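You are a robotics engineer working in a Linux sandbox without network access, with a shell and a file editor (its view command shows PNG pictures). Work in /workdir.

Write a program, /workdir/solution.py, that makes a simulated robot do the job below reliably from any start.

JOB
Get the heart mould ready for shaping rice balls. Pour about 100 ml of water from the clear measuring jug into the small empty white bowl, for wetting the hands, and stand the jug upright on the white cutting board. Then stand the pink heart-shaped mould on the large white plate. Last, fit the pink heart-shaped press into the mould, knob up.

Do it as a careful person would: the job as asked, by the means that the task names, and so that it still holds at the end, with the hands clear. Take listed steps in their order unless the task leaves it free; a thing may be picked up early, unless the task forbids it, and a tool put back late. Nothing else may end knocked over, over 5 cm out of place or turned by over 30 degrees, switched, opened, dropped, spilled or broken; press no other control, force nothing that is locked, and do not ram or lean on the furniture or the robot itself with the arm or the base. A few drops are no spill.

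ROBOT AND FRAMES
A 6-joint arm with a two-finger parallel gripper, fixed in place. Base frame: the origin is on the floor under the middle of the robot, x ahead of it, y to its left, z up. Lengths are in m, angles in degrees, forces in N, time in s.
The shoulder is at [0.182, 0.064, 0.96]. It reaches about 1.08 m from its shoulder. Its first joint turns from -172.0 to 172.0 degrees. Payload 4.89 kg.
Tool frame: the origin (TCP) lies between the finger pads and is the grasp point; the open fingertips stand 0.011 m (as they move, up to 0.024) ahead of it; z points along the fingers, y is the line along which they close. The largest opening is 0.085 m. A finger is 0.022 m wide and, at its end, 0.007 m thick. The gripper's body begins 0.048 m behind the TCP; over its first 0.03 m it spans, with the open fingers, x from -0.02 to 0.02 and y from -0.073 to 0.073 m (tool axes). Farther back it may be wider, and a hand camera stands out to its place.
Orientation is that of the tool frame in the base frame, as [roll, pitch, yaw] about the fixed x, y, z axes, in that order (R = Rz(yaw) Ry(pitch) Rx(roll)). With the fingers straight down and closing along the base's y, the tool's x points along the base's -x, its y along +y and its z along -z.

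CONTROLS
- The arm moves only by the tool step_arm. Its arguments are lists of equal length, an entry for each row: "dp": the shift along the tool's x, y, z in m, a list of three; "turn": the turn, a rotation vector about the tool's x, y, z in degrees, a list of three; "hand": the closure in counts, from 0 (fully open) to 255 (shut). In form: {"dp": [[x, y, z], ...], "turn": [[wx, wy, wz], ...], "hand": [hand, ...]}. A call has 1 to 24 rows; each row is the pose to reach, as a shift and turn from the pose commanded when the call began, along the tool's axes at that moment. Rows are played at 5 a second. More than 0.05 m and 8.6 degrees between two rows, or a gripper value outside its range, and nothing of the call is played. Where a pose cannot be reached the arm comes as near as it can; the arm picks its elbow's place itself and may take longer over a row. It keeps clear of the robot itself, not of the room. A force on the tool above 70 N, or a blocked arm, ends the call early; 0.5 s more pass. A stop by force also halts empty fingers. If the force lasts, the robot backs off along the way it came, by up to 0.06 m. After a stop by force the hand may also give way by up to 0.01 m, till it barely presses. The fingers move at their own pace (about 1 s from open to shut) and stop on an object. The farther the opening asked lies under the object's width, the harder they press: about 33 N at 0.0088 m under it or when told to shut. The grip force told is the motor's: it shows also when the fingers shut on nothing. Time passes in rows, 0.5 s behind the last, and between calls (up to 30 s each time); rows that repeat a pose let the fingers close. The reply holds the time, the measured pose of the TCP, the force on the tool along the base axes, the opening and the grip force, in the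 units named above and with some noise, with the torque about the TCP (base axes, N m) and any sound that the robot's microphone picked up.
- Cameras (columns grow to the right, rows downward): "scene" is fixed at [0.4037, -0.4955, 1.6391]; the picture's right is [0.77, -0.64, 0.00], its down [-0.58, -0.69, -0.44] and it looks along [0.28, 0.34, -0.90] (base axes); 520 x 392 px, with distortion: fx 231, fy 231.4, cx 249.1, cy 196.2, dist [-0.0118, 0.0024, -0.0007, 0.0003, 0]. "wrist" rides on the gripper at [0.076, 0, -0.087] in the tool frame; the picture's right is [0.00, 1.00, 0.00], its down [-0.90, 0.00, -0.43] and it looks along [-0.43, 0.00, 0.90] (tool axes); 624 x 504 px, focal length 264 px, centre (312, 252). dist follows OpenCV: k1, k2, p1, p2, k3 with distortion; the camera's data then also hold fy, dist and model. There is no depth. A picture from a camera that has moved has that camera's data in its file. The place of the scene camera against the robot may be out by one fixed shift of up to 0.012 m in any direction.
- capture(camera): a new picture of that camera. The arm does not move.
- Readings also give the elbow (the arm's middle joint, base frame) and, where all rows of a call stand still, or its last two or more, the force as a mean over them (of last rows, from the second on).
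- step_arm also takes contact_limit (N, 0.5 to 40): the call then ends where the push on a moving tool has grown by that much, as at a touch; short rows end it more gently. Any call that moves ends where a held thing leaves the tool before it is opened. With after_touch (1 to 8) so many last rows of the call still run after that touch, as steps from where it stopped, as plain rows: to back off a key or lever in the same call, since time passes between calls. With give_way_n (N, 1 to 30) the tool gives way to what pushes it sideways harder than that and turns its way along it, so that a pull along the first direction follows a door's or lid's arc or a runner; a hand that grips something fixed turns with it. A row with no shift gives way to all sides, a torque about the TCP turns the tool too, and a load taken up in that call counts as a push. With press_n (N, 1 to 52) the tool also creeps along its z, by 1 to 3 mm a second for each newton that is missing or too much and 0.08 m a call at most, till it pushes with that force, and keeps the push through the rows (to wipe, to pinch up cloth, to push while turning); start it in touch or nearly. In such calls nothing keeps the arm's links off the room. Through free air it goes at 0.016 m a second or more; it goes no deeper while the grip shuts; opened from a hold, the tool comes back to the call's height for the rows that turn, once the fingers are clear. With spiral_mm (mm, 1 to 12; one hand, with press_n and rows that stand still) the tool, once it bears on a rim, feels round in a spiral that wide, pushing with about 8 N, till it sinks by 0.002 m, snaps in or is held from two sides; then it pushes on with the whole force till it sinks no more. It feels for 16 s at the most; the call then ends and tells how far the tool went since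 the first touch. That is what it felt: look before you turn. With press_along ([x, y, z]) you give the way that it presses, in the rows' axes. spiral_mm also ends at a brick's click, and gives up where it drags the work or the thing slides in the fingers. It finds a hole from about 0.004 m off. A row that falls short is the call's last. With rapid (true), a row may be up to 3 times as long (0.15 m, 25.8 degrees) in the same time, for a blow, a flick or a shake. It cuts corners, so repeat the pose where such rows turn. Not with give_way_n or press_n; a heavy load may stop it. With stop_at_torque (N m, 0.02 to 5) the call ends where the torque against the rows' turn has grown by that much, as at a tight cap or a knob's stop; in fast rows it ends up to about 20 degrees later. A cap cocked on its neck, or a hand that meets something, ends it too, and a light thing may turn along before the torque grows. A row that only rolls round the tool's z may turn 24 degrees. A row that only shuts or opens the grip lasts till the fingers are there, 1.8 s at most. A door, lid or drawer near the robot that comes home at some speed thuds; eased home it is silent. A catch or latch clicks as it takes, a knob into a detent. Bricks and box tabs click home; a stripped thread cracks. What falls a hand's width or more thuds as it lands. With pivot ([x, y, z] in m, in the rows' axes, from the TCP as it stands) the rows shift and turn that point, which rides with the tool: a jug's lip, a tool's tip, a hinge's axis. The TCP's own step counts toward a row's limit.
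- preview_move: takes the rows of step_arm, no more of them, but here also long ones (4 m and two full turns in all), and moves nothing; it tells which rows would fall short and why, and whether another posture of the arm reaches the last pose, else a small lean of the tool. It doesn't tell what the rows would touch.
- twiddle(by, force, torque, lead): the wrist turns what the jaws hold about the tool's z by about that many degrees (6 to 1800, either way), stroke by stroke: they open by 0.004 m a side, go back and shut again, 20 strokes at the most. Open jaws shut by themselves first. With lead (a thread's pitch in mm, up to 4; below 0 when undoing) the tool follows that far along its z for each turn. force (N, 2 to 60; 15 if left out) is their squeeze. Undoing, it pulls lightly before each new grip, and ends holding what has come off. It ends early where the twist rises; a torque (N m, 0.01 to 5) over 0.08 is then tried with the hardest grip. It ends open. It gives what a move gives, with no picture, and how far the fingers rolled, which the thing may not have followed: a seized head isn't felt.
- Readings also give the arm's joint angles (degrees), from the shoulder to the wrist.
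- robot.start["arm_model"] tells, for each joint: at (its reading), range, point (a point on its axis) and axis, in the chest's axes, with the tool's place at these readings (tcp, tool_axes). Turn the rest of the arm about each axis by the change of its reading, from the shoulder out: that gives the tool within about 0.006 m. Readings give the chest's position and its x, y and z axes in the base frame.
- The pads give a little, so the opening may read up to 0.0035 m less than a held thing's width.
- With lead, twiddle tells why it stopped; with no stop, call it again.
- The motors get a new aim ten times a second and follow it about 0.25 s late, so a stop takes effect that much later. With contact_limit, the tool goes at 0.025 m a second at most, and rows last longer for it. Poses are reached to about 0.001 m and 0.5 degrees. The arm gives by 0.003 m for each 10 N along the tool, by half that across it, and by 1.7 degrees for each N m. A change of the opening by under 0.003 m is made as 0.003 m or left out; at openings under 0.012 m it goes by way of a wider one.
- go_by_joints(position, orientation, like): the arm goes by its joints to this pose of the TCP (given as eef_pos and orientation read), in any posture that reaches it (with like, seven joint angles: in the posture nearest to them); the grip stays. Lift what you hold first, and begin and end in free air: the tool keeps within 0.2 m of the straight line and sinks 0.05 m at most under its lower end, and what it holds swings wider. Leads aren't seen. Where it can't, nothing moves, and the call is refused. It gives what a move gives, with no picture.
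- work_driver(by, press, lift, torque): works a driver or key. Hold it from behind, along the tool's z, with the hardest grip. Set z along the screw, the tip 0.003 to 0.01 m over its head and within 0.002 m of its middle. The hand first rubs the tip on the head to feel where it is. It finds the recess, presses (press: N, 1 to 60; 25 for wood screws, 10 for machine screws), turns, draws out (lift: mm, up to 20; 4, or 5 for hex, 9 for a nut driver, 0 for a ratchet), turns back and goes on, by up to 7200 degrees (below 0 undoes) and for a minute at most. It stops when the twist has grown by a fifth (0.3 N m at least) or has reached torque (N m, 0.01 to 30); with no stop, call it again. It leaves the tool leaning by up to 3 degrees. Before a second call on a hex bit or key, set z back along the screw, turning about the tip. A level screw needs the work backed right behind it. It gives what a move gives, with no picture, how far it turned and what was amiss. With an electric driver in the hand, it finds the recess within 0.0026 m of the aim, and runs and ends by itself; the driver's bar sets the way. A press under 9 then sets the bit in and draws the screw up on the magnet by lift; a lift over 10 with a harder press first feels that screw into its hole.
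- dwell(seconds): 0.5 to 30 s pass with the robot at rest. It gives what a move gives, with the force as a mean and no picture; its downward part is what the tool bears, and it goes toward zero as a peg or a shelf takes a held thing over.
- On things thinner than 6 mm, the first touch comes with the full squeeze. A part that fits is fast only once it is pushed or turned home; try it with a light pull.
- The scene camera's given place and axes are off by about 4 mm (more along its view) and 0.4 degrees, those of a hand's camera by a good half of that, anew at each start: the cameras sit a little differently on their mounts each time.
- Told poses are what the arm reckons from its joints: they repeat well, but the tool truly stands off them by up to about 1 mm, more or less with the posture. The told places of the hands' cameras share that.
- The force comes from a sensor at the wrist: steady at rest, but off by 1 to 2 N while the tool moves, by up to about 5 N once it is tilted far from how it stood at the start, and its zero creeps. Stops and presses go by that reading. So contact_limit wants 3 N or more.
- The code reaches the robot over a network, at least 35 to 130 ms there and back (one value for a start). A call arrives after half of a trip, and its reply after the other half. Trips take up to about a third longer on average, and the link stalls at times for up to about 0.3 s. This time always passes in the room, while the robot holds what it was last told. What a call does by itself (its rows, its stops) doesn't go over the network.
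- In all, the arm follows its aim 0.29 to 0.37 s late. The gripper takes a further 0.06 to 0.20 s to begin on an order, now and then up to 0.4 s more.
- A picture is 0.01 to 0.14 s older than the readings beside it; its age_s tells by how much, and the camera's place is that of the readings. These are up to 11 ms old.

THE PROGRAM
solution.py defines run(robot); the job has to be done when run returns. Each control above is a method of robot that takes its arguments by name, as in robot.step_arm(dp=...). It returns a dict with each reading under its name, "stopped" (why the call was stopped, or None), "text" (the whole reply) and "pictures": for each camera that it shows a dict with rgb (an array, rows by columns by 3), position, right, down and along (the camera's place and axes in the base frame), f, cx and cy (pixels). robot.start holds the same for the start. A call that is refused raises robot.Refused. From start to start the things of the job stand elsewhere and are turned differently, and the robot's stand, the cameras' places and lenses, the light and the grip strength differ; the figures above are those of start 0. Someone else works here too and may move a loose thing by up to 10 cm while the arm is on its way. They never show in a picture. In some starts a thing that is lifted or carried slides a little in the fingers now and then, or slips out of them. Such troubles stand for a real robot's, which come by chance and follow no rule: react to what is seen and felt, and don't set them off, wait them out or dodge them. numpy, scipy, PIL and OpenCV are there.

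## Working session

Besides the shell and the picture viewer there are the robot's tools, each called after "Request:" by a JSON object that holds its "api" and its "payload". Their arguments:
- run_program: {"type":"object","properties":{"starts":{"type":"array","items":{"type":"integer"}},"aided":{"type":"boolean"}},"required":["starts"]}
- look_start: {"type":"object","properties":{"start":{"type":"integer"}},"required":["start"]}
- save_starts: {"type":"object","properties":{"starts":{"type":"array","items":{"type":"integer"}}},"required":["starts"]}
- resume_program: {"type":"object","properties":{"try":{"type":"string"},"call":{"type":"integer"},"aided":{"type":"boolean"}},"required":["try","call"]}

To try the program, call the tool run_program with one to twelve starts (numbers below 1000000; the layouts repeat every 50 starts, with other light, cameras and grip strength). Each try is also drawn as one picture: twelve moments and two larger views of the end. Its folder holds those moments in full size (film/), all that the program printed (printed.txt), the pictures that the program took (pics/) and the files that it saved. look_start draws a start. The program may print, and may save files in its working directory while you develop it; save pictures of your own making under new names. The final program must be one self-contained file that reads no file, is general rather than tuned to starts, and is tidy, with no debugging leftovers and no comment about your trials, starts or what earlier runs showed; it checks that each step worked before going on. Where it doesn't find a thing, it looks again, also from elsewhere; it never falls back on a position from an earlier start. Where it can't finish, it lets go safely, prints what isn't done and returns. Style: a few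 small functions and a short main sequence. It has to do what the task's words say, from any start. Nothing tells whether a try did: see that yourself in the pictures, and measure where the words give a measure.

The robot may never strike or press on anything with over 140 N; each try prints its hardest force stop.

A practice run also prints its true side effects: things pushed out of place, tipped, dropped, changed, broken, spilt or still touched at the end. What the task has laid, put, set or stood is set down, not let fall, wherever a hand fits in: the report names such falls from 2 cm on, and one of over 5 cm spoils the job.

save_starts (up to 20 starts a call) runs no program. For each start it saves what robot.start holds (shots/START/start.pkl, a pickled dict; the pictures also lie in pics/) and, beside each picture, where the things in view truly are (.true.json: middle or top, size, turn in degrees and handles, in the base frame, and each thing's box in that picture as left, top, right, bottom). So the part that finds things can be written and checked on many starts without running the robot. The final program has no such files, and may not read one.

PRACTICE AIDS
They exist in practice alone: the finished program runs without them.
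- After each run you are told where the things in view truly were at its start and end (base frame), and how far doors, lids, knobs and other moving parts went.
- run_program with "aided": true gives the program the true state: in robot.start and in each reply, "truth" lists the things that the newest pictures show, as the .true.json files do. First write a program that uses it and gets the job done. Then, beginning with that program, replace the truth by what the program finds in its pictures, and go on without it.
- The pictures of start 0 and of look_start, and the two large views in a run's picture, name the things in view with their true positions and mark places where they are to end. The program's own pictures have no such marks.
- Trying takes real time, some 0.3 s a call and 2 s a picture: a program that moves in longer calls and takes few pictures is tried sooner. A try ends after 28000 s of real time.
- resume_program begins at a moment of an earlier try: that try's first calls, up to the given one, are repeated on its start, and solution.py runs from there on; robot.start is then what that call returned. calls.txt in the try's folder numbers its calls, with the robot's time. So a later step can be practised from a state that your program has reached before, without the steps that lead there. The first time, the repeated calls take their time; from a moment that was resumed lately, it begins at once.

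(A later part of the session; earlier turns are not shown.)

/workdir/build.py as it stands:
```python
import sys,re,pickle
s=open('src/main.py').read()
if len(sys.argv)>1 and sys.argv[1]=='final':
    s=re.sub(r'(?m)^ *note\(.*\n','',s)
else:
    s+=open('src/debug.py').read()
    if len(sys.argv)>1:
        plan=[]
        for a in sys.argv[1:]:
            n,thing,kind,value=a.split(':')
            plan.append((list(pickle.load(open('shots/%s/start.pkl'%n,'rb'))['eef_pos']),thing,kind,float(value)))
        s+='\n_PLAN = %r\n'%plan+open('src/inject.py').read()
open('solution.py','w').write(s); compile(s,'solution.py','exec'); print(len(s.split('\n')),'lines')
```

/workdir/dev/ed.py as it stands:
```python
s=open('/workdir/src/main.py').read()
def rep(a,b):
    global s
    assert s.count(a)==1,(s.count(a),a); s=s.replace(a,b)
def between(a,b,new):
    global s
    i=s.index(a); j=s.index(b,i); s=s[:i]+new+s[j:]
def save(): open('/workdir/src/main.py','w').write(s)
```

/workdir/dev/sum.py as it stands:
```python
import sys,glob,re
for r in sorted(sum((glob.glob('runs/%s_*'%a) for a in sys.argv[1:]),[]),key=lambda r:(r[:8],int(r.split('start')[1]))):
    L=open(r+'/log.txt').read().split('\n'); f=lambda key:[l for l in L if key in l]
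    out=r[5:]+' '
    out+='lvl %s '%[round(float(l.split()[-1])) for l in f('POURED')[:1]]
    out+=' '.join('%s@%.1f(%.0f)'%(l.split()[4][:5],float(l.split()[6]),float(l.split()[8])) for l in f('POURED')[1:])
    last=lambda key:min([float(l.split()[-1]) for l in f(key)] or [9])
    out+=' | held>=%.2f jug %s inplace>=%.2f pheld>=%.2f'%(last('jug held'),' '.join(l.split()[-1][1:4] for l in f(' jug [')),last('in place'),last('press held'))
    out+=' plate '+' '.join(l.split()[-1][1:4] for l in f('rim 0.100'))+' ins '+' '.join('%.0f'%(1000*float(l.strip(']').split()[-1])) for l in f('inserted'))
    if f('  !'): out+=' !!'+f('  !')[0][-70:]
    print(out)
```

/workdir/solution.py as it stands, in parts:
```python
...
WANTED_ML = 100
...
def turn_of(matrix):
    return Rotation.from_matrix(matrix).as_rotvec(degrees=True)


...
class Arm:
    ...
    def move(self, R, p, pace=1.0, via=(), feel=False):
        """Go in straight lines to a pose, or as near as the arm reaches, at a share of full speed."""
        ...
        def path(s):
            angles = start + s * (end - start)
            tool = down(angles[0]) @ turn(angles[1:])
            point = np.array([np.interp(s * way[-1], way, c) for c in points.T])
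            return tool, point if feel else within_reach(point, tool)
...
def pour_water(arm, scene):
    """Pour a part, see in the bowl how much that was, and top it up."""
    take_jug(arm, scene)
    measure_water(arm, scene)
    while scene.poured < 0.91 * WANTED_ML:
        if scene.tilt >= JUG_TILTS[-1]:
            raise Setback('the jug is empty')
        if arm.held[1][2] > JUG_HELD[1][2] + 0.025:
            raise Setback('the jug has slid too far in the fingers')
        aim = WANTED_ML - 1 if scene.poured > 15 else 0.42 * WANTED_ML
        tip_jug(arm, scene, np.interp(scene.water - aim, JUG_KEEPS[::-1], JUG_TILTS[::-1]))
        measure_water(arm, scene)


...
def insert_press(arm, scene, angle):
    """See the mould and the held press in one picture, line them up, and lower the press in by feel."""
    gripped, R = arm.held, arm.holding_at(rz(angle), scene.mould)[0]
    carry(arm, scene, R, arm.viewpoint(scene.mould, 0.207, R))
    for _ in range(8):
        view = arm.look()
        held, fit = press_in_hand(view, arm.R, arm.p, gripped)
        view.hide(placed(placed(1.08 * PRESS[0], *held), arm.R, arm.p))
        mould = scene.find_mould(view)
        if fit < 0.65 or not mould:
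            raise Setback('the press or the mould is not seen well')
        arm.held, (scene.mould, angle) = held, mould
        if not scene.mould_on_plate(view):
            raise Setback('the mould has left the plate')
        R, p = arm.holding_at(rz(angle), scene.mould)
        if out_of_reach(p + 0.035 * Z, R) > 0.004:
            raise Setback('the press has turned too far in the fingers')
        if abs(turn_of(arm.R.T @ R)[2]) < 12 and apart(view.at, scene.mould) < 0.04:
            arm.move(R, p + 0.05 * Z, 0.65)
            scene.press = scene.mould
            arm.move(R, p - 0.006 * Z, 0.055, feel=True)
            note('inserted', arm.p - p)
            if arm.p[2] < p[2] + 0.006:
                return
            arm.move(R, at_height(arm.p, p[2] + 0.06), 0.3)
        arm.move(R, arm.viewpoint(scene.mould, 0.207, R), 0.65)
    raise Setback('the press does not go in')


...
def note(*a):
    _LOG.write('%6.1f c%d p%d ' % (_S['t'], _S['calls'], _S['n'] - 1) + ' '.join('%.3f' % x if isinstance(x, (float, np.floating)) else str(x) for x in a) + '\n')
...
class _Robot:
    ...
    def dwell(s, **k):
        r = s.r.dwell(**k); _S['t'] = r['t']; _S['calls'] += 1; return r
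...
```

Request:
{"api": "run_program", "payload": {"starts": [65,66,67,68,69,70,71,72,73,74,75,76]}}

```text
start 65: the program ran to its end; ended at 176 s after 93 calls; force stops 0; side effects: none; picture: runs/025_start65/film.png
truly, at the start (base frame, m): measuring jug middle [0.539, -0.258, 0.972], turned 40.0 degrees; small rice bowl middle [0.489, 0.083, 0.93], turned -118.0 degrees; board top [0.802, 0.109, 0.911], turned 87.0 degrees; heart rice mould middle [0.501, 0.252, 0.918], turned 51.0 degrees; serving plate top [0.795, -0.235, 0.906], turned -90.0 degrees; heart rice press middle [0.514, 0.414, 0.928], turned 111.0 degrees; heart mould top [0.5, 0.253, 0.9], turned 51.0 degrees
truly, at the end (base frame, m): measuring jug middle [0.809, 0.096, 0.983], turned -60.0 degrees; small rice bowl middle [0.489, 0.083, 0.93], turned -118.0 degrees; heart rice mould middle [0.794, -0.232, 0.924], turned 29.0 degrees; serving plate top [0.795, -0.235, 0.906], turned -90.0 degrees; heart rice press middle [0.793, -0.232, 0.934], turned 29.0 degrees; heart mould top [0.793, -0.231, 0.906], turned 29.0 degrees; serving plate middle [0.795, -0.235, 0.91], turned -90.0 degrees; lunch box catch middle [0.973, -0.271, 0.944], turned to 0.0 degrees (shut 0.0, open 100.0); dip dish middle [0.93, -0.145, 0.913], turned -90.0 degrees; lunch box lid middle [1.047, -0.265, 0.967], turned to -0.0 degrees (shut 0.0, open 105.0); lunch box middle [1.05, -0.265, 0.921], turned -86.0 degrees; right unit drawer middle [0.627, -0.15, 0.78], slid to 0.0 (shut 0.0, open 0.475); nori tray middle [1.05, -0.035, 0.906], turned -93.0 degrees
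truly, parts that move: right unit drawer slides from 0 (shut) to 475 (open) mm: 0 at the start, 0 to 0 on the way, 0 at the end; lunch box catch turns from 0 (shut) to 100 (open) degrees: 0 at the start, 0 to 0 on the way, 0 at the end; right middle cupboard door turns from 0 (shut) to 108 (open) degrees: 0 at the start, 0 to 0 on the way, 0 at the end; lunch box lid turns from 0 (shut) to 105 (open) degrees: -0 at the start, -0 to -0 on the way, -0 at the end
Done, with about 99 ml in the bowl.

start 66: the program ran to its end; ended at 184 s after 94 calls; force stops 0; side effects: none; picture: runs/025_start66/film.png
truly, at the start (base frame, m): measuring jug middle [0.469, -0.237, 0.972], turned 73.0 degrees; small rice bowl middle [0.545, 0.055, 0.93], turned -107.0 degrees; board top [0.815, 0.13, 0.911], turned -89.0 degrees; heart rice mould middle [0.482, 0.23, 0.918], turned 5.0 degrees; serving plate top [0.743, -0.225, 0.906], turned 165.0 degrees; heart rice press middle [0.432, 0.455, 0.928], turned -98.0 degrees; heart mould top [0.482, 0.231, 0.9], turned 5.0 degrees
truly, at the end (base frame, m): measuring jug middle [0.825, 0.118, 0.983], turned -60.0 degrees; small rice bowl middle [0.545, 0.055, 0.93], turned -107.0 degrees; board top [0.815, 0.13, 0.911], turned -89.0 degrees; heart rice mould middle [0.744, -0.222, 0.924], turned -65.0 degrees; serving plate top [0.743, -0.225, 0.906], turned 165.0 degrees; heart rice press middle [0.743, -0.222, 0.934], turned -65.0 degrees; heart mould top [0.745, -0.221, 0.906], turned -65.0 degrees; serving plate middle [0.743, -0.225, 0.91], turned 165.0 degrees; lunch box catch middle [0.973, -0.271, 0.944], turned to 0.0 degrees (shut 0.0, open 100.0); dip dish middle [0.93, -0.145,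 0.913], turned -90.0 degrees; lunch box lid middle [1.047, -0.265, 0.967], turned to -0.0 degrees (shut 0.0, open 105.0); lunch box middle [1.05, -0.265, 0.921], turned -86.0 degrees; nori strip middle [1.048, -0.085, 0.905], its own corners [[1.0, -0.069, 0.904], [1.0, -0.102, 0.904], [1.095, -0.102, 0.904], [1.095, -0.069, 0.904]], 100% lying open; nori strip middle [1.05, -0.035, 0.905], its own corners [[1.004, -0.015, 0.904], [1.001, -0.047, 0.904], [1.096, -0.056, 0.904], [1.099, -0.023, 0.904]], 100% lying open; nori tray middle [1.05, -0.035, 0.906], turned -93.0 degrees; right unit drawer middle [0.627, -0.15, 0.78], slid to 0.0 (shut 0.0, open 0.475)
truly, parts that move: right unit drawer slides from 0 (shut) to 475 (open) mm: 0 at the start, 0 to 0 on the way, 0 at the end; right middle cupboard door turns from 0 (shut) to 108 (open) degrees: 0 at the start, 0 to 0 on the way, 0 at the end; lunch box catch turns from 0 (shut) to 100 (open) degrees: 0 at the start, 0 to 0 on the way, 0 at the end; lunch box lid turns from 0 (shut) to 105 (open) degrees: -0 at the start, -0 to -0 on the way, -0 at the end
Done, with about 105 ml in the bowl.

start 67: the program ran to its end; ended at 167 s after 92 calls; force stops 0; side effects: none; picture: runs/025_start67/film.png
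truly, at the start (base frame, m): measuring jug middle [0.525, -0.316, 0.972], turned -113.0 degrees; small rice bowl middle [0.511, -0.009, 0.93], turned 57.0 degrees; board top [0.815, 0.13, 0.911], turned -89.0 degrees; heart rice mould middle [0.61, 0.138, 0.918], turned 170.0 degrees; serving plate top [0.823, -0.312, 0.906], turned -4.0 degrees; heart rice press middle [0.441, 0.145, 0.928], turned 57.0 degrees; heart mould top [0.61, 0.137, 0.9], turned 170.0 degrees
truly, at the end (base frame, m): measuring jug middle [0.825, 0.115, 0.983], turned -60.0 degrees; small rice bowl middle [0.511, -0.009, 0.93], turned 57.0 degrees; board top [0.815, 0.13, 0.911], turned -89.0 degrees; heart rice mould middle [0.825, -0.314, 0.924], turned 110.0 degrees; serving plate top [0.823, -0.312, 0.906], turned -4.0 degrees; heart rice press middle [0.826, -0.313, 0.934], turned 111.0 degrees; serving plate middle [0.823, -0.312, 0.91], turned -4.0 degrees; lunch box catch middle [0.973, -0.271, 0.944], turned to 0.0 degrees (shut 0.0, open 100.0); lunch box lid middle [1.047, -0.265, 0.967], turned to -0.0 degrees (shut 0.0, open 105.0); dip dish middle [0.93, -0.145, 0.913], turned -90.0 degrees; lunch box middle [1.05, -0.265, 0.921], turned -86.0 degrees; right unit drawer middle [0.627, -0.15, 0.78], slid to 0.0 (shut 0.0, open 0.475); nori strip middle [1.048, -0.085, 0.905], its own corners [[1.0, -0.069, 0.904], [1.0, -0.102, 0.904], [1.095, -0.102, 0.904], [1.095, -0.069, 0.904]], 100% lying open
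truly, parts that move: right unit drawer slides from 0 (shut) to 475 (open) mm: 0 at the start, 0 to 0 on the way, 0 at the end; lunch box catch turns from 0 (shut) to 100 (open) degrees: 0 at the start, 0 to 0 on the way, 0 at the end; lunch box lid turns from 0 (shut) to 105 (open) degrees: -0 at the start, -0 to -0 on the way, -0 at the end
Done, with about 107 ml in the bowl.

start 68: the program ran to its end; ended at 196 s after 104 calls; force stops 0; side effects: none; picture: runs/025_start68/film.png
truly, at the start (base frame, m): measuring jug middle [0.506, -0.269, 0.972], turned 138.0 degrees; small rice bowl middle [0.508, -0.04, 0.93], turned -170.0 degrees; board top [0.815, 0.08, 0.911], turned -89.0 degrees; heart rice mould middle [0.509, 0.111, 0.918], turned 81.0 degrees; serving plate top [0.823, -0.355, 0.906], turned 91.0 degrees; heart rice press middle [0.594, 0.474, 0.928], turned -151.0 degrees; heart mould top [0.508, 0.111, 0.9], turned 81.0 degrees
truly, at the end (base frame, m): measuring jug middle [0.823, 0.066, 0.983], turned -61.0 degrees; small rice bowl middle [0.508, -0.04, 0.93], turned -170.0 degrees; board top [0.815, 0.08, 0.911], turned -89.0 degrees; heart rice mould middle [0.827, -0.356, 0.924], turned 22.0 degrees; serving plate top [0.823, -0.355, 0.906], turned 91.0 degrees; heart rice press middle [0.827, -0.355, 0.934], turned 22.0 degrees; heart mould top [0.826, -0.356, 0.906], turned 22.0 degrees; serving plate middle [0.823, -0.355, 0.91], turned 91.0 degrees; lunch box catch middle [0.973, -0.321, 0.944], turned to 0.0 degrees (shut 0.0, open 100.0); lunch box lid middle [1.047, -0.315, 0.967], turned to -0.0 degrees (shut 0.0, open 105.0); dip dish middle [0.93, -0.195, 0.913], turned -90.0 degrees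; lunch box middle [1.05, -0.315, 0.921], turned -86.0 degrees; right unit drawer middle [0.627, -0.2, 0.78], slid to 0.0 (shut 0.0, open 0.475); nori strip middle [1.048, -0.135, 0.905], its own corners [[1.0, -0.119, 0.904], [1.0, -0.152, 0.904], [1.095, -0.152, 0.904], [1.095, -0.119, 0.904]], 100% lying open
truly, parts that move: right unit drawer slides from 0 (shut) to 475 (open) mm: 0 at the start, 0 to 0 on the way, 0 at the end; lunch box catch turns from 0 (shut) to 100 (open) degrees: 0 at the start, 0 to 0 on the way, 0 at the end; lunch box lid turns from 0 (shut) to 105 (open) degrees: -0 at the start, -0 to -0 on the way, -0 at the end
Done, with about 108 ml in the bowl.

start 69: the program ran to its end; ended at 255 s after 138 calls; force stops 0; side effects: none; picture: runs/025_start69/film.png
truly, at the start (base frame, m): measuring jug middle [0.534, -0.294, 0.972], turned 48.0 degrees; small rice bowl middle [0.562, 0.053, 0.93], turned 59.0 degrees; board top [0.865, 0.13, 0.911], turned -89.0 degrees; heart rice mould middle [0.484, 0.306, 0.918], turned 146.0 degrees; serving plate top [0.811, -0.288, 0.906], turned -103.0 degrees; heart rice press middle [0.577, 0.468, 0.928], turned 17.0 degrees; heart mould top [0.483, 0.305, 0.9], turned 146.0 degrees
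truly, at the end (base frame, m): measuring jug middle [0.873, 0.118, 0.983], turned -60.0 degrees; heart rice mould middle [0.813, -0.288, 0.924], turned 112.0 degrees; serving plate top [0.811, -0.288, 0.906], turned -103.0 degrees; heart rice press middle [0.814, -0.288, 0.934], turned 112.0 degrees; heart mould top [0.813, -0.288, 0.906], turned 112.0 degrees; serving plate middle [0.811, -0.288, 0.91], turned -103.0 degrees; lunch box lid middle [1.097, -0.265, 0.967], turned to -0.0 degrees (shut 0.0, open 105.0); lunch box middle [1.1, -0.265, 0.921], turned -86.0 degrees; right unit drawer middle [0.677, -0.15, 0.78], slid to 0.0 (shut 0.0, open 0.475)
truly, parts that move: right unit drawer slides from 0 (shut) to 475 (open) mm: 0 at the start, 0 to 0 on the way, 0 at the end; right middle cupboard door turns from 0 (shut) to 108 (open) degrees: 0 at the start, 0 to 0 on the way, 0 at the end; lunch box catch turns from 0 (shut) to 100 (open) degrees: 0 at the start, 0 to 0 on the way, 0 at the end; lunch box lid turns from 0 (shut) to 105 (open) degrees: -0 at the start, -0 to -0 on the way, -0 at the end
pour_water: the jug has slid too far in the fingers
Done, with about 108 ml in the bowl.

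start 70: the program ran to its end; ended at 183 s after 105 calls; force stops 0; side effects: none; picture: runs/025_start70/film.png
truly, at the start (base frame, m): measuring jug middle [0.511, -0.326, 0.972], turned 176.0 degrees; small rice bowl middle [0.574, 0.021, 0.93], turned 161.0 degrees; board top [0.815, 0.13, 0.911], turned -88.0 degrees; heart rice mould middle [0.43, 0.099, 0.918], turned 38.0 degrees; serving plate top [0.764, -0.24, 0.906], turned 81.0 degrees; heart rice press middle [0.473, 0.368, 0.928], turned -138.0 degrees; heart mould top [0.429, 0.1, 0.9], turned 38.0 degrees
truly, at the end (base frame, m): measuring jug middle [0.823, 0.116, 0.983], turned -60.0 degrees; board top [0.815, 0.13, 0.911], turned -89.0 degrees; heart rice mould middle [0.765, -0.242, 0.924], turned 28.0 degrees; serving plate top [0.764, -0.24, 0.906], turned 81.0 degrees; heart rice press middle [0.765, -0.242, 0.934], turned 29.0 degrees; heart mould top [0.765, -0.241, 0.906], turned 28.0 degrees; serving plate middle [0.764, -0.24, 0.91], turned 81.0 degrees; lunch box catch middle [0.973, -0.27, 0.944], turned to 0.0 degrees (shut 0.0, open 100.0); lunch box lid middle [1.047, -0.265, 0.967], turned to -0.0 degrees (shut 0.0, open 105.0); dip dish middle [0.93, -0.145, 0.913], turned -90.0 degrees; lunch box middle [1.05, -0.265, 0.921], turned -86.0 degrees; nori strip middle [1.048, -0.085, 0.905], its own corners [[1.0, -0.069, 0.904], [1.0, -0.101, 0.904], [1.095, -0.101, 0.904], [1.095, -0.069, 0.904]], 100% lying open; right unit drawer middle [0.627, -0.15, 0.78], slid to 0.0 (shut 0.0, open 0.475); nori tray middle [1.05, -0.035, 0.906], turned -93.0 degrees
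truly, parts that move: right unit drawer slides from 0 (shut) to 475 (open) mm: 0 at the start, 0 to 0 on the way, 0 at the end; lunch box catch turns from 0 (shut) to 100 (open) degrees: 0 at the start, 0 to 0 on the way, 0 at the end; lunch box lid turns from 0 (shut) to 105 (open) degrees: -0 at the start, -0 to -0 on the way, -0 at the end
Done, with about 97 ml in the bowl.

start 71: the program ran to its end; ended at 200 s after 111 calls; force stops 0; side effects: none; picture: runs/025_start71/film.png
truly, at the start (base frame, m): measuring jug middle [0.49, -0.24, 0.972], turned 76.0 degrees; small rice bowl middle [0.488, -0.024, 0.93], turned -64.0 degrees; board top [0.786, 0.144, 0.911], turned -88.0 degrees; heart rice mould middle [0.576, 0.301, 0.918], turned -135.0 degrees; serving plate top [0.746, -0.249, 0.906], turned 165.0 degrees; heart rice press middle [0.448, 0.324, 0.928], turned 156.0 degrees; heart mould top [0.577, 0.3, 0.9], turned -135.0 degrees
truly, at the end (base frame, m): measuring jug middle [0.794, 0.13, 0.983], turned -59.0 degrees; small rice bowl middle [0.488, -0.024, 0.93], turned -64.0 degrees; board top [0.786, 0.144, 0.911], turned -88.0 degrees; heart rice mould middle [0.742, -0.254, 0.924], turned -153.0 degrees; serving plate top [0.746, -0.249, 0.906], turned 165.0 degrees; heart rice press middle [0.742, -0.253, 0.934], turned -154.0 degrees; heart mould top [0.743, -0.255, 0.906], turned -153.0 degrees; serving plate middle [0.746, -0.249, 0.91], turned 165.0 degrees; lunch box catch middle [0.973, -0.27, 0.944], turned to 0.0 degrees (shut 0.0, open 100.0); dip dish middle [0.93, -0.145, 0.913], turned -90.0 degrees; lunch box lid middle [1.047, -0.265, 0.967], turned to -0.0 degrees (shut 0.0, open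 105.0); lunch box middle [1.05, -0.265, 0.921], turned -86.0 degrees; nori strip middle [1.048, -0.085, 0.905], its own corners [[1.0, -0.069, 0.904], [1.0, -0.101, 0.904], [1.095, -0.101, 0.904], [1.095, -0.069, 0.904]], 100% lying open; nori strip middle [1.05, -0.035, 0.905], its own corners [[1.004, -0.014, 0.904], [1.001, -0.047, 0.904], [1.096, -0.056, 0.904], [1.099, -0.023, 0.904]], 100% lying open; nori tray middle [1.05, -0.035, 0.906], turned -93.0 degrees; right unit drawer middle [0.627, -0.15, 0.78], slid to 0.0 (shut 0.0, open 0.475)
truly, parts that move: right unit drawer slides from 0 (shut) to 475 (open) mm: 0 at the start, 0 to 0 on the way, 0 at the end; lunch box catch turns from 0 (shut) to 100 (open) degrees: 0 at the start, 0 to 0 on the way, 0 at the end; lunch box lid turns from 0 (shut) to 105 (open) degrees: -0 at the start, -0 to -0 on the way, -0 at the end
Done, with about 111 ml in the bowl.

start 72: the program ran to its end; ended at 212 s after 119 calls; force stops 0; side effects: none; picture: runs/025_start72/film.png
truly, at the start (base frame, m): measuring jug middle [0.487, -0.264, 0.972], turned 65.0 degrees; small rice bowl middle [0.485, 0.015, 0.93], turned -58.0 degrees; board top [0.815, 0.08, 0.911], turned -88.0 degrees; heart rice mould middle [0.554, 0.185, 0.918], turned -120.0 degrees; serving plate top [0.747, -0.332, 0.906], turned -116.0 degrees; heart rice press middle [0.562, 0.378, 0.928], turned 175.0 degrees; heart mould top [0.555, 0.185, 0.9], turned -120.0 degrees; serving plate middle [0.747, -0.332, 0.91], turned -116.0 degrees
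truly, at the end (base frame, m): measuring jug middle [0.821, 0.07, 0.983], turned -60.0 degrees; small rice bowl middle [0.485, 0.015, 0.93], turned -58.0 degrees; heart rice mould middle [0.747, -0.329, 0.924], turned -159.0 degrees; serving plate top [0.747, -0.332, 0.906], turned -116.0 degrees; heart rice press middle [0.748, -0.329, 0.934], turned -159.0 degrees; heart mould top [0.748, -0.33, 0.906], turned -159.0 degrees; serving plate middle [0.747, -0.332, 0.91], turned -116.0 degrees; lunch box catch middle [0.973, -0.32, 0.944], turned to 0.0 degrees (shut 0.0, open 100.0); lunch box lid middle [1.047, -0.315, 0.967], turned to -0.0 degrees (shut 0.0, open 105.0); dip dish middle [0.93, -0.195, 0.913], turned -90.0 degrees; lunch box middle [1.05, -0.315, 0.921], turned -86.0 degrees; right unit drawer middle [0.627, -0.2, 0.78], slid to 0.0 (shut 0.0, open 0.475); nori strip middle [1.048, -0.135, 0.905], its own corners [[1.0, -0.119, 0.904], [1.0, -0.151, 0.904], [1.095, -0.151, 0.904], [1.095, -0.119, 0.904]], 100% lying open
truly, parts that move: right unit drawer slides from 0 (shut) to 475 (open) mm: 0 at the start, 0 to 0 on the way, 0 at the end; right middle cupboard door turns from 0 (shut) to 108 (open) degrees: 0 at the start, 0 to 0 on the way, 0 at the end; lunch box catch turns from 0 (shut) to 100 (open) degrees: 0 at the start, 0 to 0 on the way, 0 at the end; lunch box lid turns from 0 (shut) to 105 (open) degrees: -0 at the start, -0 to -0 on the way, -0 at the end
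Done, with about 107 ml in the bowl.

start 73: the program ran to its end; ended at 181 s after 102 calls; force stops 0; side effects: none; picture: runs/025_start73/film.png
truly, at the start (base frame, m): measuring jug middle [0.535, -0.173, 0.972], turned -105.0 degrees; small rice bowl middle [0.446, 0.021, 0.93], turned -10.0 degrees; board top [0.815, 0.08, 0.911], turned -89.0 degrees; heart rice mould middle [0.578, 0.183, 0.918], turned 124.0 degrees; serving plate top [0.758, -0.293, 0.906], turned -174.0 degrees; heart rice press middle [0.462, 0.408, 0.928], turned 130.0 degrees; heart mould top [0.577, 0.183, 0.9], turned 124.0 degrees; serving plate middle [0.758, -0.293, 0.91], turned -174.0 degrees; right unit drawer middle [0.627, -0.2, 0.78], slid to 0.0 (shut 0.0, open 0.475)
truly, at the end (base frame, m): measuring jug middle [0.824, 0.067, 0.983], turned -60.0 degrees; small rice bowl middle [0.446, 0.021, 0.93], turned -10.0 degrees; heart rice mould middle [0.759, -0.291, 0.924], turned 111.0 degrees; heart rice press middle [0.76, -0.29, 0.934], turned 110.0 degrees; serving plate middle [0.758, -0.293, 0.91], turned -174.0 degrees; lunch box catch middle [0.973, -0.321, 0.944], turned to 0.0 degrees (shut 0.0, open 100.0); dip dish middle [0.93, -0.195, 0.913], turned -90.0 degrees; lunch box lid middle [1.047, -0.315, 0.967], turned to -0.0 degrees (shut 0.0, open 105.0); lunch box middle [1.05, -0.315, 0.921], turned -86.0 degrees; right unit drawer middle [0.627, -0.2, 0.78], slid to 0.0 (shut 0.0, open 0.475); nori strip middle [1.048, -0.135, 0.905], its own corners [[1.0, -0.119, 0.904], [1.0, -0.152, 0.904], [1.095, -0.152, 0.904], [1.095, -0.119, 0.904]], 100% lying open; nori strip middle [1.05, -0.085, 0.905], its own corners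 [[1.004, -0.065, 0.904], [1.001, -0.097, 0.904], [1.096, -0.106, 0.904], [1.099, -0.073, 0.904]], 100% lying open; nori tray middle [1.05, -0.085, 0.906], turned -93.0 degrees
truly, parts that move: right unit drawer slides from 0 (shut) to 475 (open) mm: 0 at the start, 0 to 0 on the way, 0 at the end; lunch box catch turns from 0 (shut) to 100 (open) degrees: 0 at the start, 0 to 0 on the way, 0 at the end; lunch box lid turns from 0 (shut) to 105 (open) degrees: -0 at the start, -0 to -0 on the way, -0 at the end
Done, with about 97 ml in the bowl.

start 74: the program ran to its end; ended at 185 s after 105 calls; force stops 0; side effects: none; picture: runs/025_start74/film.png
truly, at the start (base frame, m): measuring jug middle [0.548, -0.241, 0.972], turned -54.0 degrees; small rice bowl middle [0.536, 0.019, 0.93], turned -153.0 degrees; board top [0.865, 0.13, 0.911], turned -88.0 degrees; heart rice mould middle [0.668, 0.217, 0.918], turned -13.0 degrees; serving plate top [0.774, -0.243, 0.906], turned 2.0 degrees; heart rice press middle [0.615, 0.432, 0.928], turned 143.0 degrees; heart mould top [0.668, 0.218, 0.9], turned -13.0 degrees
truly, at the end (base frame, m): measuring jug middle [0.871, 0.118, 0.983], turned -60.0 degrees; small rice bowl middle [0.536, 0.019, 0.93], turned -153.0 degrees; heart rice mould middle [0.776, -0.242, 0.924], turned -66.0 degrees; serving plate top [0.774, -0.243, 0.906], turned 2.0 degrees; heart rice press middle [0.775, -0.242, 0.934], turned -65.0 degrees; heart mould top [0.776, -0.241, 0.906], turned -66.0 degrees; serving plate middle [0.774, -0.243, 0.91], turned 2.0 degrees; lunch box catch middle [1.023, -0.27, 0.944], turned to 0.0 degrees (shut 0.0, open 100.0); dip dish middle [0.98, -0.145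, 0.913], turned -90.0 degrees; lunch box lid middle [1.097, -0.265, 0.967], turned to -0.0 degrees (shut 0.0, open 105.0); lunch box middle [1.1, -0.265, 0.921], turned -86.0 degrees; right unit drawer middle [0.677, -0.15, 0.78], slid to 0.0 (shut 0.0, open 0.475)
truly, parts that move: right unit drawer slides from 0 (shut) to 475 (open) mm: 0 at the start, 0 to 0 on the way, 0 at the end; lunch box catch turns from 0 (shut) to 100 (open) degrees: 0 at the start, 0 to 0 on the way, 0 at the end; lunch box lid turns from 0 (shut) to 105 (open) degrees: -0 at the start, -0 to -0 on the way, -0 at the end
Done, with about 110 ml in the bowl.

start 75: the program ran to its end; ended at 199 s after 104 calls; force stops 0; side effects: none; picture: runs/025_start75/film.png
truly, at the start (base frame, m): measuring jug middle [0.464, -0.259, 0.972], turned 10.0 degrees; small rice bowl middle [0.511, -0.09, 0.93], turned -163.0 degrees; board top [0.815, 0.08, 0.911], turned -88.0 degrees; heart rice mould middle [0.511, 0.159, 0.918], turned -49.0 degrees; serving plate top [0.766, -0.333, 0.906], turned 97.0 degrees; heart rice press middle [0.469, 0.284, 0.928], turned -176.0 degrees; heart mould top [0.512, 0.16, 0.9], turned -49.0 degrees
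truly, at the end (base frame, m): measuring jug middle [0.823, 0.065, 0.983], turned -60.0 degrees; small rice bowl middle [0.511, -0.09, 0.93], turned -163.0 degrees; heart rice mould middle [0.766, -0.332, 0.924], turned -72.0 degrees; serving plate top [0.766, -0.333, 0.906], turned 97.0 degrees; heart rice press middle [0.765, -0.333, 0.934], turned -72.0 degrees; heart mould top [0.767, -0.332, 0.906], turned -72.0 degrees; serving plate middle [0.766, -0.333, 0.91], turned 97.0 degrees; lunch box lid middle [1.047, -0.315, 0.967], turned to -0.0 degrees (shut 0.0, open 105.0); lunch box middle [1.05, -0.315, 0.921], turned -86.0 degrees; right unit drawer middle [0.627, -0.2, 0.78], slid to 0.0 (shut 0.0, open 0.475)
truly, parts that move: right unit drawer slides from 0 (shut) to 475 (open) mm: 0 at the start, 0 to 0 on the way, 0 at the end; right middle cupboard door turns from 0 (shut) to 108 (open) degrees: 0 at the start, 0 to 0 on the way, 0 at the end; lunch box catch turns from 0 (shut) to 100 (open) degrees: 0 at the start, 0 to 0 on the way, 0 at the end; lunch box lid turns from 0 (shut) to 105 (open) degrees: -0 at the start, -0 to -0 on the way, -0 at the end
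stand_mould: it has moved, or something is in the way
Done, with about 94 ml in the bowl.

start 76: the program ran to its end; ended at 212 s after 116 calls; force stops 0; side effects: none; picture: runs/025_start76/film.png
truly, at the start (base frame, m): measuring jug middle [0.526, -0.239, 0.972], turned 108.0 degrees; small rice bowl middle [0.423, 0.009, 0.93], turned 76.0 degrees; board top [0.765, 0.08, 0.911], turned -89.0 degrees; heart rice mould middle [0.467, 0.194, 0.918], turned 95.0 degrees; serving plate top [0.798, -0.367, 0.906], turned -99.0 degrees; heart rice press middle [0.397, 0.383, 0.928], turned 122.0 degrees; heart mould top [0.466, 0.194, 0.9], turned 95.0 degrees
truly, at the end (base frame, m): measuring jug middle [0.774, 0.069, 0.983], turned -60.0 degrees; small rice bowl middle [0.423, 0.009, 0.93], turned 76.0 degrees; board top [0.765, 0.08, 0.911], turned -89.0 degrees; heart rice mould middle [0.806, -0.364, 0.924], turned 21.0 degrees; serving plate top [0.798, -0.367, 0.906], turned -99.0 degrees; heart rice press middle [0.806, -0.365, 0.934], turned 20.0 degrees; heart mould top [0.805, -0.363, 0.906], turned 21.0 degrees; serving plate middle [0.798, -0.367, 0.91], turned -99.0 degrees; lunch box catch middle [0.923, -0.321, 0.944], turned to 0.0 degrees (shut 0.0, open 100.0); lunch box lid middle [0.997, -0.315, 0.967], turned to -0.0 degrees (shut 0.0, open 105.0); dip dish middle [0.88, -0.195, 0.913], turned -90.0 degrees; lunch box middle [1.0, -0.315, 0.921], turned -86.0 degrees; nori strip middle [0.998, -0.135, 0.905], its own corners [[0.95, -0.119, 0.904], [0.95, -0.152, 0.904], [1.045, -0.152, 0.904], [1.045, -0.119, 0.904]], 100% lying open
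truly, parts that move: lunch box catch turns from 0 (shut) to 100 (open) degrees: 0 at the start, 0 to 0 on the way, 0 at the end; right unit drawer slides from 0 (shut) to 475 (open) mm: 0 at the start, 0 to 0 on the way, 0 at the end; lunch box lid turns from 0 (shut) to 105 (open) degrees: -0 at the start, -0 to -0 on the way, -0 at the end
stand_mould: it has moved, or something is in the way
Done, with about 95 ml in the bowl.
```

```bash
cd /workdir && python dev/sum.py 025; for s in 69 71 74 76; do echo == $s; grep -E "level|bowl water|POURED|jug held|PRINT" runs/025_start$s/log.txt; done
```

```text
025_start65 lvl [213] 29.09@65.7(200) 99.10@71.9(200) | held>=0.48 jug .68 .51 .20 .36 inplace>=0.85 pheld>=1.00 plate .96 .34 .98 .98 .73 ins -0
025_start66 lvl [236] 18.06@63.9(212) 104.5@70.7(218) | held>=0.42 jug .65 .55 .20 .37 inplace>=0.81 pheld>=0.99 plate .96 .36 .98 .97 .73 ins 0
025_start67 lvl [213] 60.08@65.7(231) 107.3@69.0(240) | held>=0.45 jug .52 .47 .20 .36 inplace>=0.91 pheld>=0.99 plate .86 .35 .94 .93 .74 ins -0
025_start68 lvl [196] 49.36@67.1(203) 90.08@71.6(194) 108.0@72.4(203) | held>=0.39 jug .62 .52 .19 .35 inplace>=0.84 pheld>=0.99 plate .90 .35 .95 .97 .68 ins 1
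025_start69 lvl [196] 0@0.0(196) 14.59@67.1(168) 47.07@69.5(173) 88.30@74.6(163) 108.1@75.7(172) | held>=0.24 jug .54 .50 .20 .59 .53 .20 .39 inplace>=0.71 pheld>=1.00 plate .92 .38 .96 .96 .72 ins -0
025_start70 lvl [254] 0@62.5(212) 45.66@65.8(215) 96.82@70.4(213) | held>=0.40 jug .56 .47 .20 .32 inplace>=0.83 pheld>=1.00 plate .96 .36 .96 .97 .69 ins -1
025_start71 lvl [212] 32.62@65.8(203) 87.87@71.6(191) 110.7@72.7(203) | held>=0.51 jug .56 .50 .19 .31 inplace>=0.73 pheld>=0.99 plate .95 .29 .97 .96 .75 .74 ins 36 0
025_start72 lvl [253] 13.19@62.5(225) 47.91@64.8(230) 90.74@69.1(222) 106.7@69.8(230) | held>=0.44 jug .55 .50 .19 .32 inplace>=0.82 pheld>=1.00 plate .97 .38 .97 .97 .76 ins 0
025_start73 lvl [217] 47.84@65.4(223) 97.12@69.8(221) | held>=0.37 jug .66 .47 .19 .40 inplace>=0.68 pheld>=0.98 plate .75 .38 .73 .96 .51 ins -0
025_start74 lvl [201] 45.59@66.7(205) 89.82@71.4(196) 109.5@72.3(206) | held>=0.45 jug .57 .46 .20 .39 inplace>=0.90 pheld>=1.00 plate .96 .33 .98 .97 .75 ins -0
025_start75 lvl [226] 30.40@64.7(214) 94.48@70.5(210) | held>=0.44 jug .60 .51 .20 .37 inplace>=-0.00 pheld>=0.99 plate .97 .34 .97 .95 .73 ins 1
025_start76 lvl [184] 39.78@68.2(181) 94.55@73.7(177) | held>=0.46 jug .64 .50 .20 .36 inplace>=0.03 pheld>=0.99 plate .93 .37 .96 .96 .69 .67 .77 ins 36 36 2
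== 69
  33.7 c15 p5 level [ 0.5248 -0.3049  0.031   0.0495] 0.450
  43.0 c18 p6 jug held [ 0.1888  0.4806  0.4861 -0.0111 -0.0579 35.4502] 0.240
  43.0 c18 p6 POURED 0 tilt 0 water 195.754
  43.0 c18 p6 PRINT pour_water: the jug has slid too far in the fingers
  79.9 c36 p10 jug held [ 0.3136 -0.4256 -0.2272  0.2751 -0.0083  0.103 ] 0.482
  79.9 c36 p10 POURED 0 tilt 0 water 195.754
  85.5 c39 p11 jug held [ 0.3227 -0.3878 -0.0673  0.2003  0.0557  0.5285] 0.660
  89.5 c41 p12 jug held [ 0.2512 -0.2079 -0.0989  0.2434  0.0172  0.5369] 0.638
  91.0 c43 p13 jug held [ 0.2478 -0.1557 -0.0934  0.116   0.0788  1.0027] 0.643
  98.9 c47 p14 jug held [ 0.4027 -0.3482 -0.2922  0.1263  0.0919  0.2614] 0.485
  98.9 c49 p16 bowl water [0.562  0.0526 0.0122] 0.915
  98.9 c49 p16 POURED 14.593 tilt 67.110 water 168.347
 105.0 c52 p17 jug held [ 0.2885 -0.1959 -0.1471  0.1763  0.0242  0.6671] 0.665
 109.0 c54 p18 jug held [ 0.2637 -0.1241 -0.1391  0.1434  0.0441  0.8613] 0.632
 110.5 c56 p19 jug held [ 0.0987 -0.0032 -0.1438  0.2304  0.0935  0.7735] 0.634
 118.4 c60 p20 jug held [ 0.244  -0.1096 -0.4901  0.177   0.1158  0.0352] 0.471
 118.4 c62 p22 bowl water [0.5617 0.0521 0.0206] 0.883
 118.4 c62 p22 POURED 47.073 tilt 69.528 water 173.420
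 124.7 c65 p23 jug held [ 0.3136  0.0023 -0.0932  0.2379  0.0306  0.4085] 0.675
 128.7 c67 p24 jug held [ 0.2774  0.0385 -0.0619  0.2656  0.0296  0.3361] 0.621
 130.2 c69 p25 jug held [ 0.2372  0.0703 -0.077   0.3051 -0.0061  0.2574] 0.628
 138.3 c73 p26 jug held [0.3975 0.2637 0.2424 0.1688 0.048  3.9759] 0.481
 138.3 c75 p28 bowl water [0.5624 0.0522 0.028 ] 0.777
 138.3 c75 p28 POURED 88.304 tilt 74.562 water 162.724
 144.8 c78 p29 jug held [0.3902 0.1589 0.4544 0.2844 0.0579 3.7605] 0.648
 148.8 c80 p30 jug held [0.3134 0.2309 0.4243 0.305  0.0321 3.7873] 0.604
 150.4 c82 p31 jug held [ 0.2848  0.2251  0.3329  0.1954 -0.0395  4.0028] 0.598
 158.2 c86 p32 jug held [ 0.2954  0.2854  0.1413  0.2413 -0.0233  3.7379] 0.477
 158.2 c88 p34 bowl water [0.5617 0.0525 0.0311] 0.801
 158.2 c88 p34 POURED 108.189 tilt 75.708 water 171.912
 254.4 c138 p47 PRINT Done, with about 108 ml in the bowl.
== 71
  35.2 c15 p5 level [ 0.4854 -0.2537  0.0332  0.0501] 0.401
  45.9 c18 p6 jug held [ 0.4896  0.0205  0.7701  0.0033  0.0358 -0.2921] 0.511
  45.9 c18 p6 POURED 0 tilt 0 water 211.886
  51.4 c21 p7 jug held [ 0.4945  0.1296  0.9679 -0.088   0.1003  0.323 ] 0.689
  55.3 c23 p8 jug held [ 0.2262  0.4584  0.8557 -0.1618  0.1736  0.9417] 0.667
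  56.9 c25 p9 jug held [ 0.2158  0.4978  0.8963 -0.207   0.2529  1.1314] 0.660
  64.6 c29 p10 jug held [ 0.4549  0.3783  0.6067 -0.1408  0.0563 -0.0024] 0.506
  64.6 c31 p12 bowl water [ 0.4875 -0.0242  0.0174] 0.858
  64.6 c31 p12 POURED 32.620 tilt 65.793 water 202.506
  70.9 c34 p13 jug held [ 0.3006  0.5294  0.8145 -0.1356  0.1941  0.5579] 0.697
  74.8 c36 p14 jug held [ 0.3192  0.4962  0.7733 -0.0958  0.0765  0.2906] 0.669
  76.4 c38 p15 jug held [ 0.2918  0.4886  0.7074 -0.0723  0.0129  0.1063] 0.652
  84.1 c42 p16 jug held [ 0.3361  0.6139  0.4756 -0.2665  0.0688  0.0136] 0.549
  84.1 c44 p18 bowl water [ 0.4874 -0.0247  0.0279] 0.704
  84.1 c44 p18 POURED 87.876 tilt 71.640 water 191.382
  90.1 c47 p19 jug held [ 0.2216  0.6997  0.5346 -0.2868  0.102   0.1617] 0.686
  94.1 c49 p20 jug held [ 0.2091  0.642   0.5485 -0.22    0.0577 -0.0962] 0.641
  95.7 c51 p21 jug held [ 0.1979  0.6898  0.565  -0.2518  0.0846 -0.0009] 0.636
 103.6 c55 p22 jug held [ 0.2745  0.7189  0.3248 -0.385   0.0219 -0.1575] 0.532
 103.6 c57 p24 bowl water [ 0.487  -0.0244  0.0315] 0.758
 103.6 c57 p24 POURED 110.766 tilt 72.683 water 203.148
 199.5 c111 p38 PRINT Done, with about 111 ml in the bowl.
== 74
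  30.6 c15 p5 level [ 0.5391 -0.2286  0.0318  0.0504] 0.432
  34.8 c17 p6 jug held [ 0.1778  0.2759  1.0216 -0.1055  0.0006  0.7954] 0.446
  34.8 c17 p6 POURED 0 tilt 0 water 201.273
  40.5 c20 p7 jug held [ 0.0767  0.3983  1.0294 -0.0932 -0.0088  0.969 ] 0.624
  44.6 c22 p8 jug held [-0.062   0.5367  1.0332 -0.0673 -0.013   1.0041] 0.579
  46.2 c24 p9 jug held [-0.0228  0.4831  1.0521 -0.1325 -0.0062  1.0806] 0.581
  53.9 c28 p10 jug held [ 0.1036  0.4489  0.8713 -0.1015 -0.0378  0.5944] 0.458
  53.9 c30 p12 bowl water [0.5359 0.0196 0.0203] 0.853
  53.9 c30 p12 POURED 45.595 tilt 66.654 water 204.867
  60.1 c33 p13 jug held [ 0.0375  0.323   0.987  -0.0623 -0.1132  0.3039] 0.627
  64.3 c35 p14 jug held [ 0.0291  0.4807  0.9075 -0.2876 -0.0301  0.9309] 0.570
  65.9 c37 p15 jug held [ 0.0379  0.4186  0.8988 -0.2496 -0.0881  0.7564] 0.572
  73.8 c41 p16 jug held [ 0.1383  0.4708  0.7466 -0.1464 -0.0579  0.5242] 0.457
  73.8 c43 p18 bowl water [0.5364 0.0192 0.0282] 0.733
  73.8 c43 p18 POURED 89.823 tilt 71.419 water 195.690
  80.0 c46 p19 jug held [-0.1143  0.7007  0.7029 -0.3025 -0.0233  1.1702] 0.616
  84.0 c48 p20 jug held [-0.1102  0.736   0.6833 -0.3862 -0.0131  1.3495] 0.568
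  85.5 c50 p21 jug held [-0.1161  0.7448  0.6885 -0.3802 -0.036   1.3018] 0.564
  93.6 c54 p22 jug held [-0.0182  0.5908  0.5985 -0.1156 -0.0571  0.5396] 0.457
  93.6 c56 p24 bowl water [0.5356 0.0197 0.0313] 0.762
  93.6 c56 p24 POURED 109.539 tilt 72.279 water 206.229
 184.8 c105 p37 PRINT Done, with about 110 ml in the bowl.
== 76
  35.5 c15 p5 level [ 0.5326 -0.2522  0.0293  0.05  ] 0.398
  42.4 c18 p6 jug held [ 0.3142  0.3441 -1.1106  0.0999  0.034  -0.2605] 0.462
  42.4 c18 p6 POURED 0 tilt 0 water 183.693
  48.2 c21 p7 jug held [ 0.3663  0.3469 -0.7718  0.2338 -0.0182 -0.1073] 0.645
  52.5 c23 p8 jug held [ 0.3853  0.4961 -0.7541  0.1586  0.0811  0.3983] 0.597
  54.1 c25 p9 jug held [ 0.3803  0.4925 -0.7732  0.152   0.0398  0.3484] 0.596
  62.2 c29 p10 jug held [ 0.4133  0.6424 -1.1811  0.0788  0.0111 -0.3049] 0.476
  62.2 c31 p12 bowl water [0.4236 0.0097 0.0191] 0.850
  62.2 c31 p12 POURED 39.781 tilt 68.174 water 181.474
  69.0 c34 p13 jug held [ 0.4575  0.8125 -0.8357  0.1629  0.1541  0.1774] 0.626
  73.0 c36 p14 jug held [ 0.4235  0.8782 -0.7298  0.0475  0.0234  0.4261] 0.585
  74.6 c38 p15 jug held [ 0.2775  0.9864 -0.7422  0.1611  0.1457  0.3538] 0.587
  82.6 c42 p16 jug held [ 0.3474  1.0534 -1.1526 -0.0069  0.0771 -0.1371] 0.479
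  82.6 c44 p18 bowl water [0.4233 0.0092 0.029 ] 0.735
  82.6 c44 p18 POURED 94.550 tilt 73.699 water 177.024
 106.3 c58 p22 PRINT stand_mould: it has moved, or something is in the way
 211.6 c116 p36 PRINT Done, with about 95 ml in the bowl.
```

```bash
cd /workdir && for s in 71 76; do echo == $s; head -1 runs/025_start$s/log.txt; tail -22 runs/025_start$s/log.txt | cut -c1-150; done; for r in runs/025_*; do head -1 $r/log.txt; done
```

```text
== 71
   0.0 c0 p-1 mount [-0.0028  0.0016  0.0077] 0.598
 151.8 c86 p32 rim 0.100 [ 0.7441 -0.248 ] 0.965
 156.6 c88 p33 best [0.4442 0.3162 0.9   ] 155.275 0.440
 156.6 c88 p33 best [0.448  0.3243 0.9   ] 155.386 0.999
 156.6 c88 p33 knob [-0.0003 -0.0006  0.047 ] 0.712
 163.0 c91 p34 in place 0.859
 165.8 c93 p35 in place 0.730
 167.8 c94 p35 gap 0.027
 169.3 c95 p35 route [ 0.6367  0.0238  0.8    -0.144 ] 0.024 2
 176.8 c98 p36 press held [-0.8269  0.1566 -0.9178 -1.1035  0.194   0.1768] 0.995
 176.8 c98 p36 best [ 0.742  -0.2531  0.906 ] -153.697 1.000
 176.8 c98 p36 rim 0.100 [ 0.7464 -0.2491] 0.751
 182.0 c100 p36   stopped stopped in row 9: the force on the tool changed by [0.741, -0.252, 1.0034] [-0.1, -0.6, 1.2] 0.027
 182.0 c100 p36 inserted [-0.      0.0006  0.0362]
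 184.8 c103 p37 press held [-0.9662  0.0836 -0.8197 -0.6122  0.1577  0.4684] 0.998
 184.8 c103 p37 best [ 0.7418 -0.2532  0.906 ] -153.730 1.000
 184.8 c103 p37 rim 0.100 [ 0.7454 -0.2482] 0.743
 193.5 c106 p37   stopped stopped in row 13: the force on the tool changed b [0.7411, -0.2529, 0.9675] [-0.1, 0.2, 1.5] 0.027
 193.5 c106 p37 inserted [-0.0002 -0.0001  0.    ]
 199.5 c111 p38 best [ 0.7417 -0.2537  0.906 ] -154.017 1.000
 199.5 c111 p38 mould floor 0.220
 199.5 c111 p38 knob [ 0.0005 -0.0001  0.047 ] 1.249
 199.5 c111 p38 PRINT Done, with about 111 ml in the bowl.
== 76
   0.0 c0 p-1 mount [ 0.0029 -0.0018 -0.0013] 0.561
 167.9 c93 p32 in place 0.783
 170.0 c94 p32 gap 0.026
 171.6 c95 p32 route [ 0.556   0.0691  0.6928 -0.3051] 0.035 0
 179.5 c98 p33 press held [-1.5173 -0.1754 -0.2954 -0.8111  0.0351 -0.043 ] 0.995
 179.5 c98 p33 best [ 0.8061 -0.3628  0.906 ] 21.291 1.000
 179.5 c98 p33 rim 0.100 [ 0.7981 -0.3647] 0.691
 184.3 c100 p33   stopped stopped in row 9: the force on the tool changed by [0.806, -0.3634, 1.003] [-0.6, -0.4, 1.3] 0.026
 184.3 c100 p33 inserted [-0.0009 -0.0003  0.036 ]
 187.2 c103 p34 press held [-1.4692 -0.3249 -0.4524 -0.692   0.0572  0.1231] 0.995
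 187.2 c103 p34 best [ 0.8062 -0.3626  0.906 ] 21.267 1.000
 187.2 c103 p34 rim 0.100 [ 0.7981 -0.3647] 0.674
 192.5 c105 p34   stopped stopped in row 9: the force on the tool changed by [0.8057, -0.3641, 1.0032] [-0.3, 0.1, 1.2] 0.026
 192.5 c105 p34 inserted [-0.0012 -0.0013  0.0361]
 195.4 c108 p35 press held [-1.6055  0.0515 -0.1729 -0.572  -0.0411 -0.1288] 0.995
 195.4 c108 p35 best [ 0.8064 -0.3627  0.906 ] 21.208 1.000
 195.4 c108 p35 rim 0.100 [ 0.7975 -0.3644] 0.776
 204.4 c111 p35   stopped stopped in row 12: the force on the tool changed b [0.8069, -0.3635, 0.9684] [-0.5, 0.1, 2.1] 0.026
 204.4 c111 p35 inserted [-0.0001 -0.0005  0.0015]
 211.6 c116 p36 best [ 0.8069 -0.3628  0.906 ] 20.797 1.000
 211.6 c116 p36 mould floor 0.237
 211.6 c116 p36 knob [0.0001 0.0001 0.047 ] 1.257
 211.6 c116 p36 PRINT Done, with about 95 ml in the bowl.
   0.0 c0 p-1 mount [-0.0013 -0.0022  0.0015] 0.604
   0.0 c0 p-1 mount [ 0.0022 -0.0019 -0.0026] 0.585
   0.0 c0 p-1 mount [0.0009 0.0006 0.0004] 0.559
   0.0 c0 p-1 mount [ 0.0002 -0.0007  0.0031] 0.553
   0.0 c0 p-1 mount [ 0.002  -0.0014 -0.0026] 0.637
   0.0 c0 p-1 mount [-0.001  -0.0036 -0.0007] 0.577
   0.0 c0 p-1 mount [-0.0028  0.0016  0.0077] 0.598
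   0.0 c0 p-1 mount [-0.0007 -0.      0.0005] 0.628
   0.0 c0 p-1 mount [ 0.001  -0.0021  0.0013] 0.566
   0.0 c0 p-1 mount [0.0003 0.     0.0022] 0.592
   0.0 c0 p-1 mount [-0.0001 -0.002   0.0013] 0.495
   0.0 c0 p-1 mount [ 0.0029 -0.0018 -0.0013] 0.561
```

```bash
cd /workdir && python - <<'E'
import sys; sys.path.insert(0,'dev')
from ed import *
rep("""            arm.move(R, p + 0.05 * Z, 0.65)
            scene.press = scene.mould
""","""            for height in (0.06, 0.047):                    # the short second move takes up the arm's lag
                arm.move(R, p + height * Z, 0.65)
                note('above', arm.p - p, turn_of(arm.R.T @ R))
            scene.press = scene.mould
""")
rep("while scene.poured < 0.91 * WANTED_ML:","while scene.poured < 0.89 * WANTED_ML:")
rep("aim = WANTED_ML - 1 if scene.poured > 15 else 0.42 * WANTED_ML","aim = WANTED_ML * (1.02 if scene.poured > 15 else 0.42)")
save()
E
python build.py && cat >> solution.py <<'E'

_mw = measure_water
def measure_water(arm, scene):
    _mw(arm, scene)
    r = arm.robot.dwell(seconds=3)
    note('WEIGHT', r['wrist_force'], r['ft_torque'], 'ml', scene.poured, r['orientation'])
E
```

```text
1044 lines
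```

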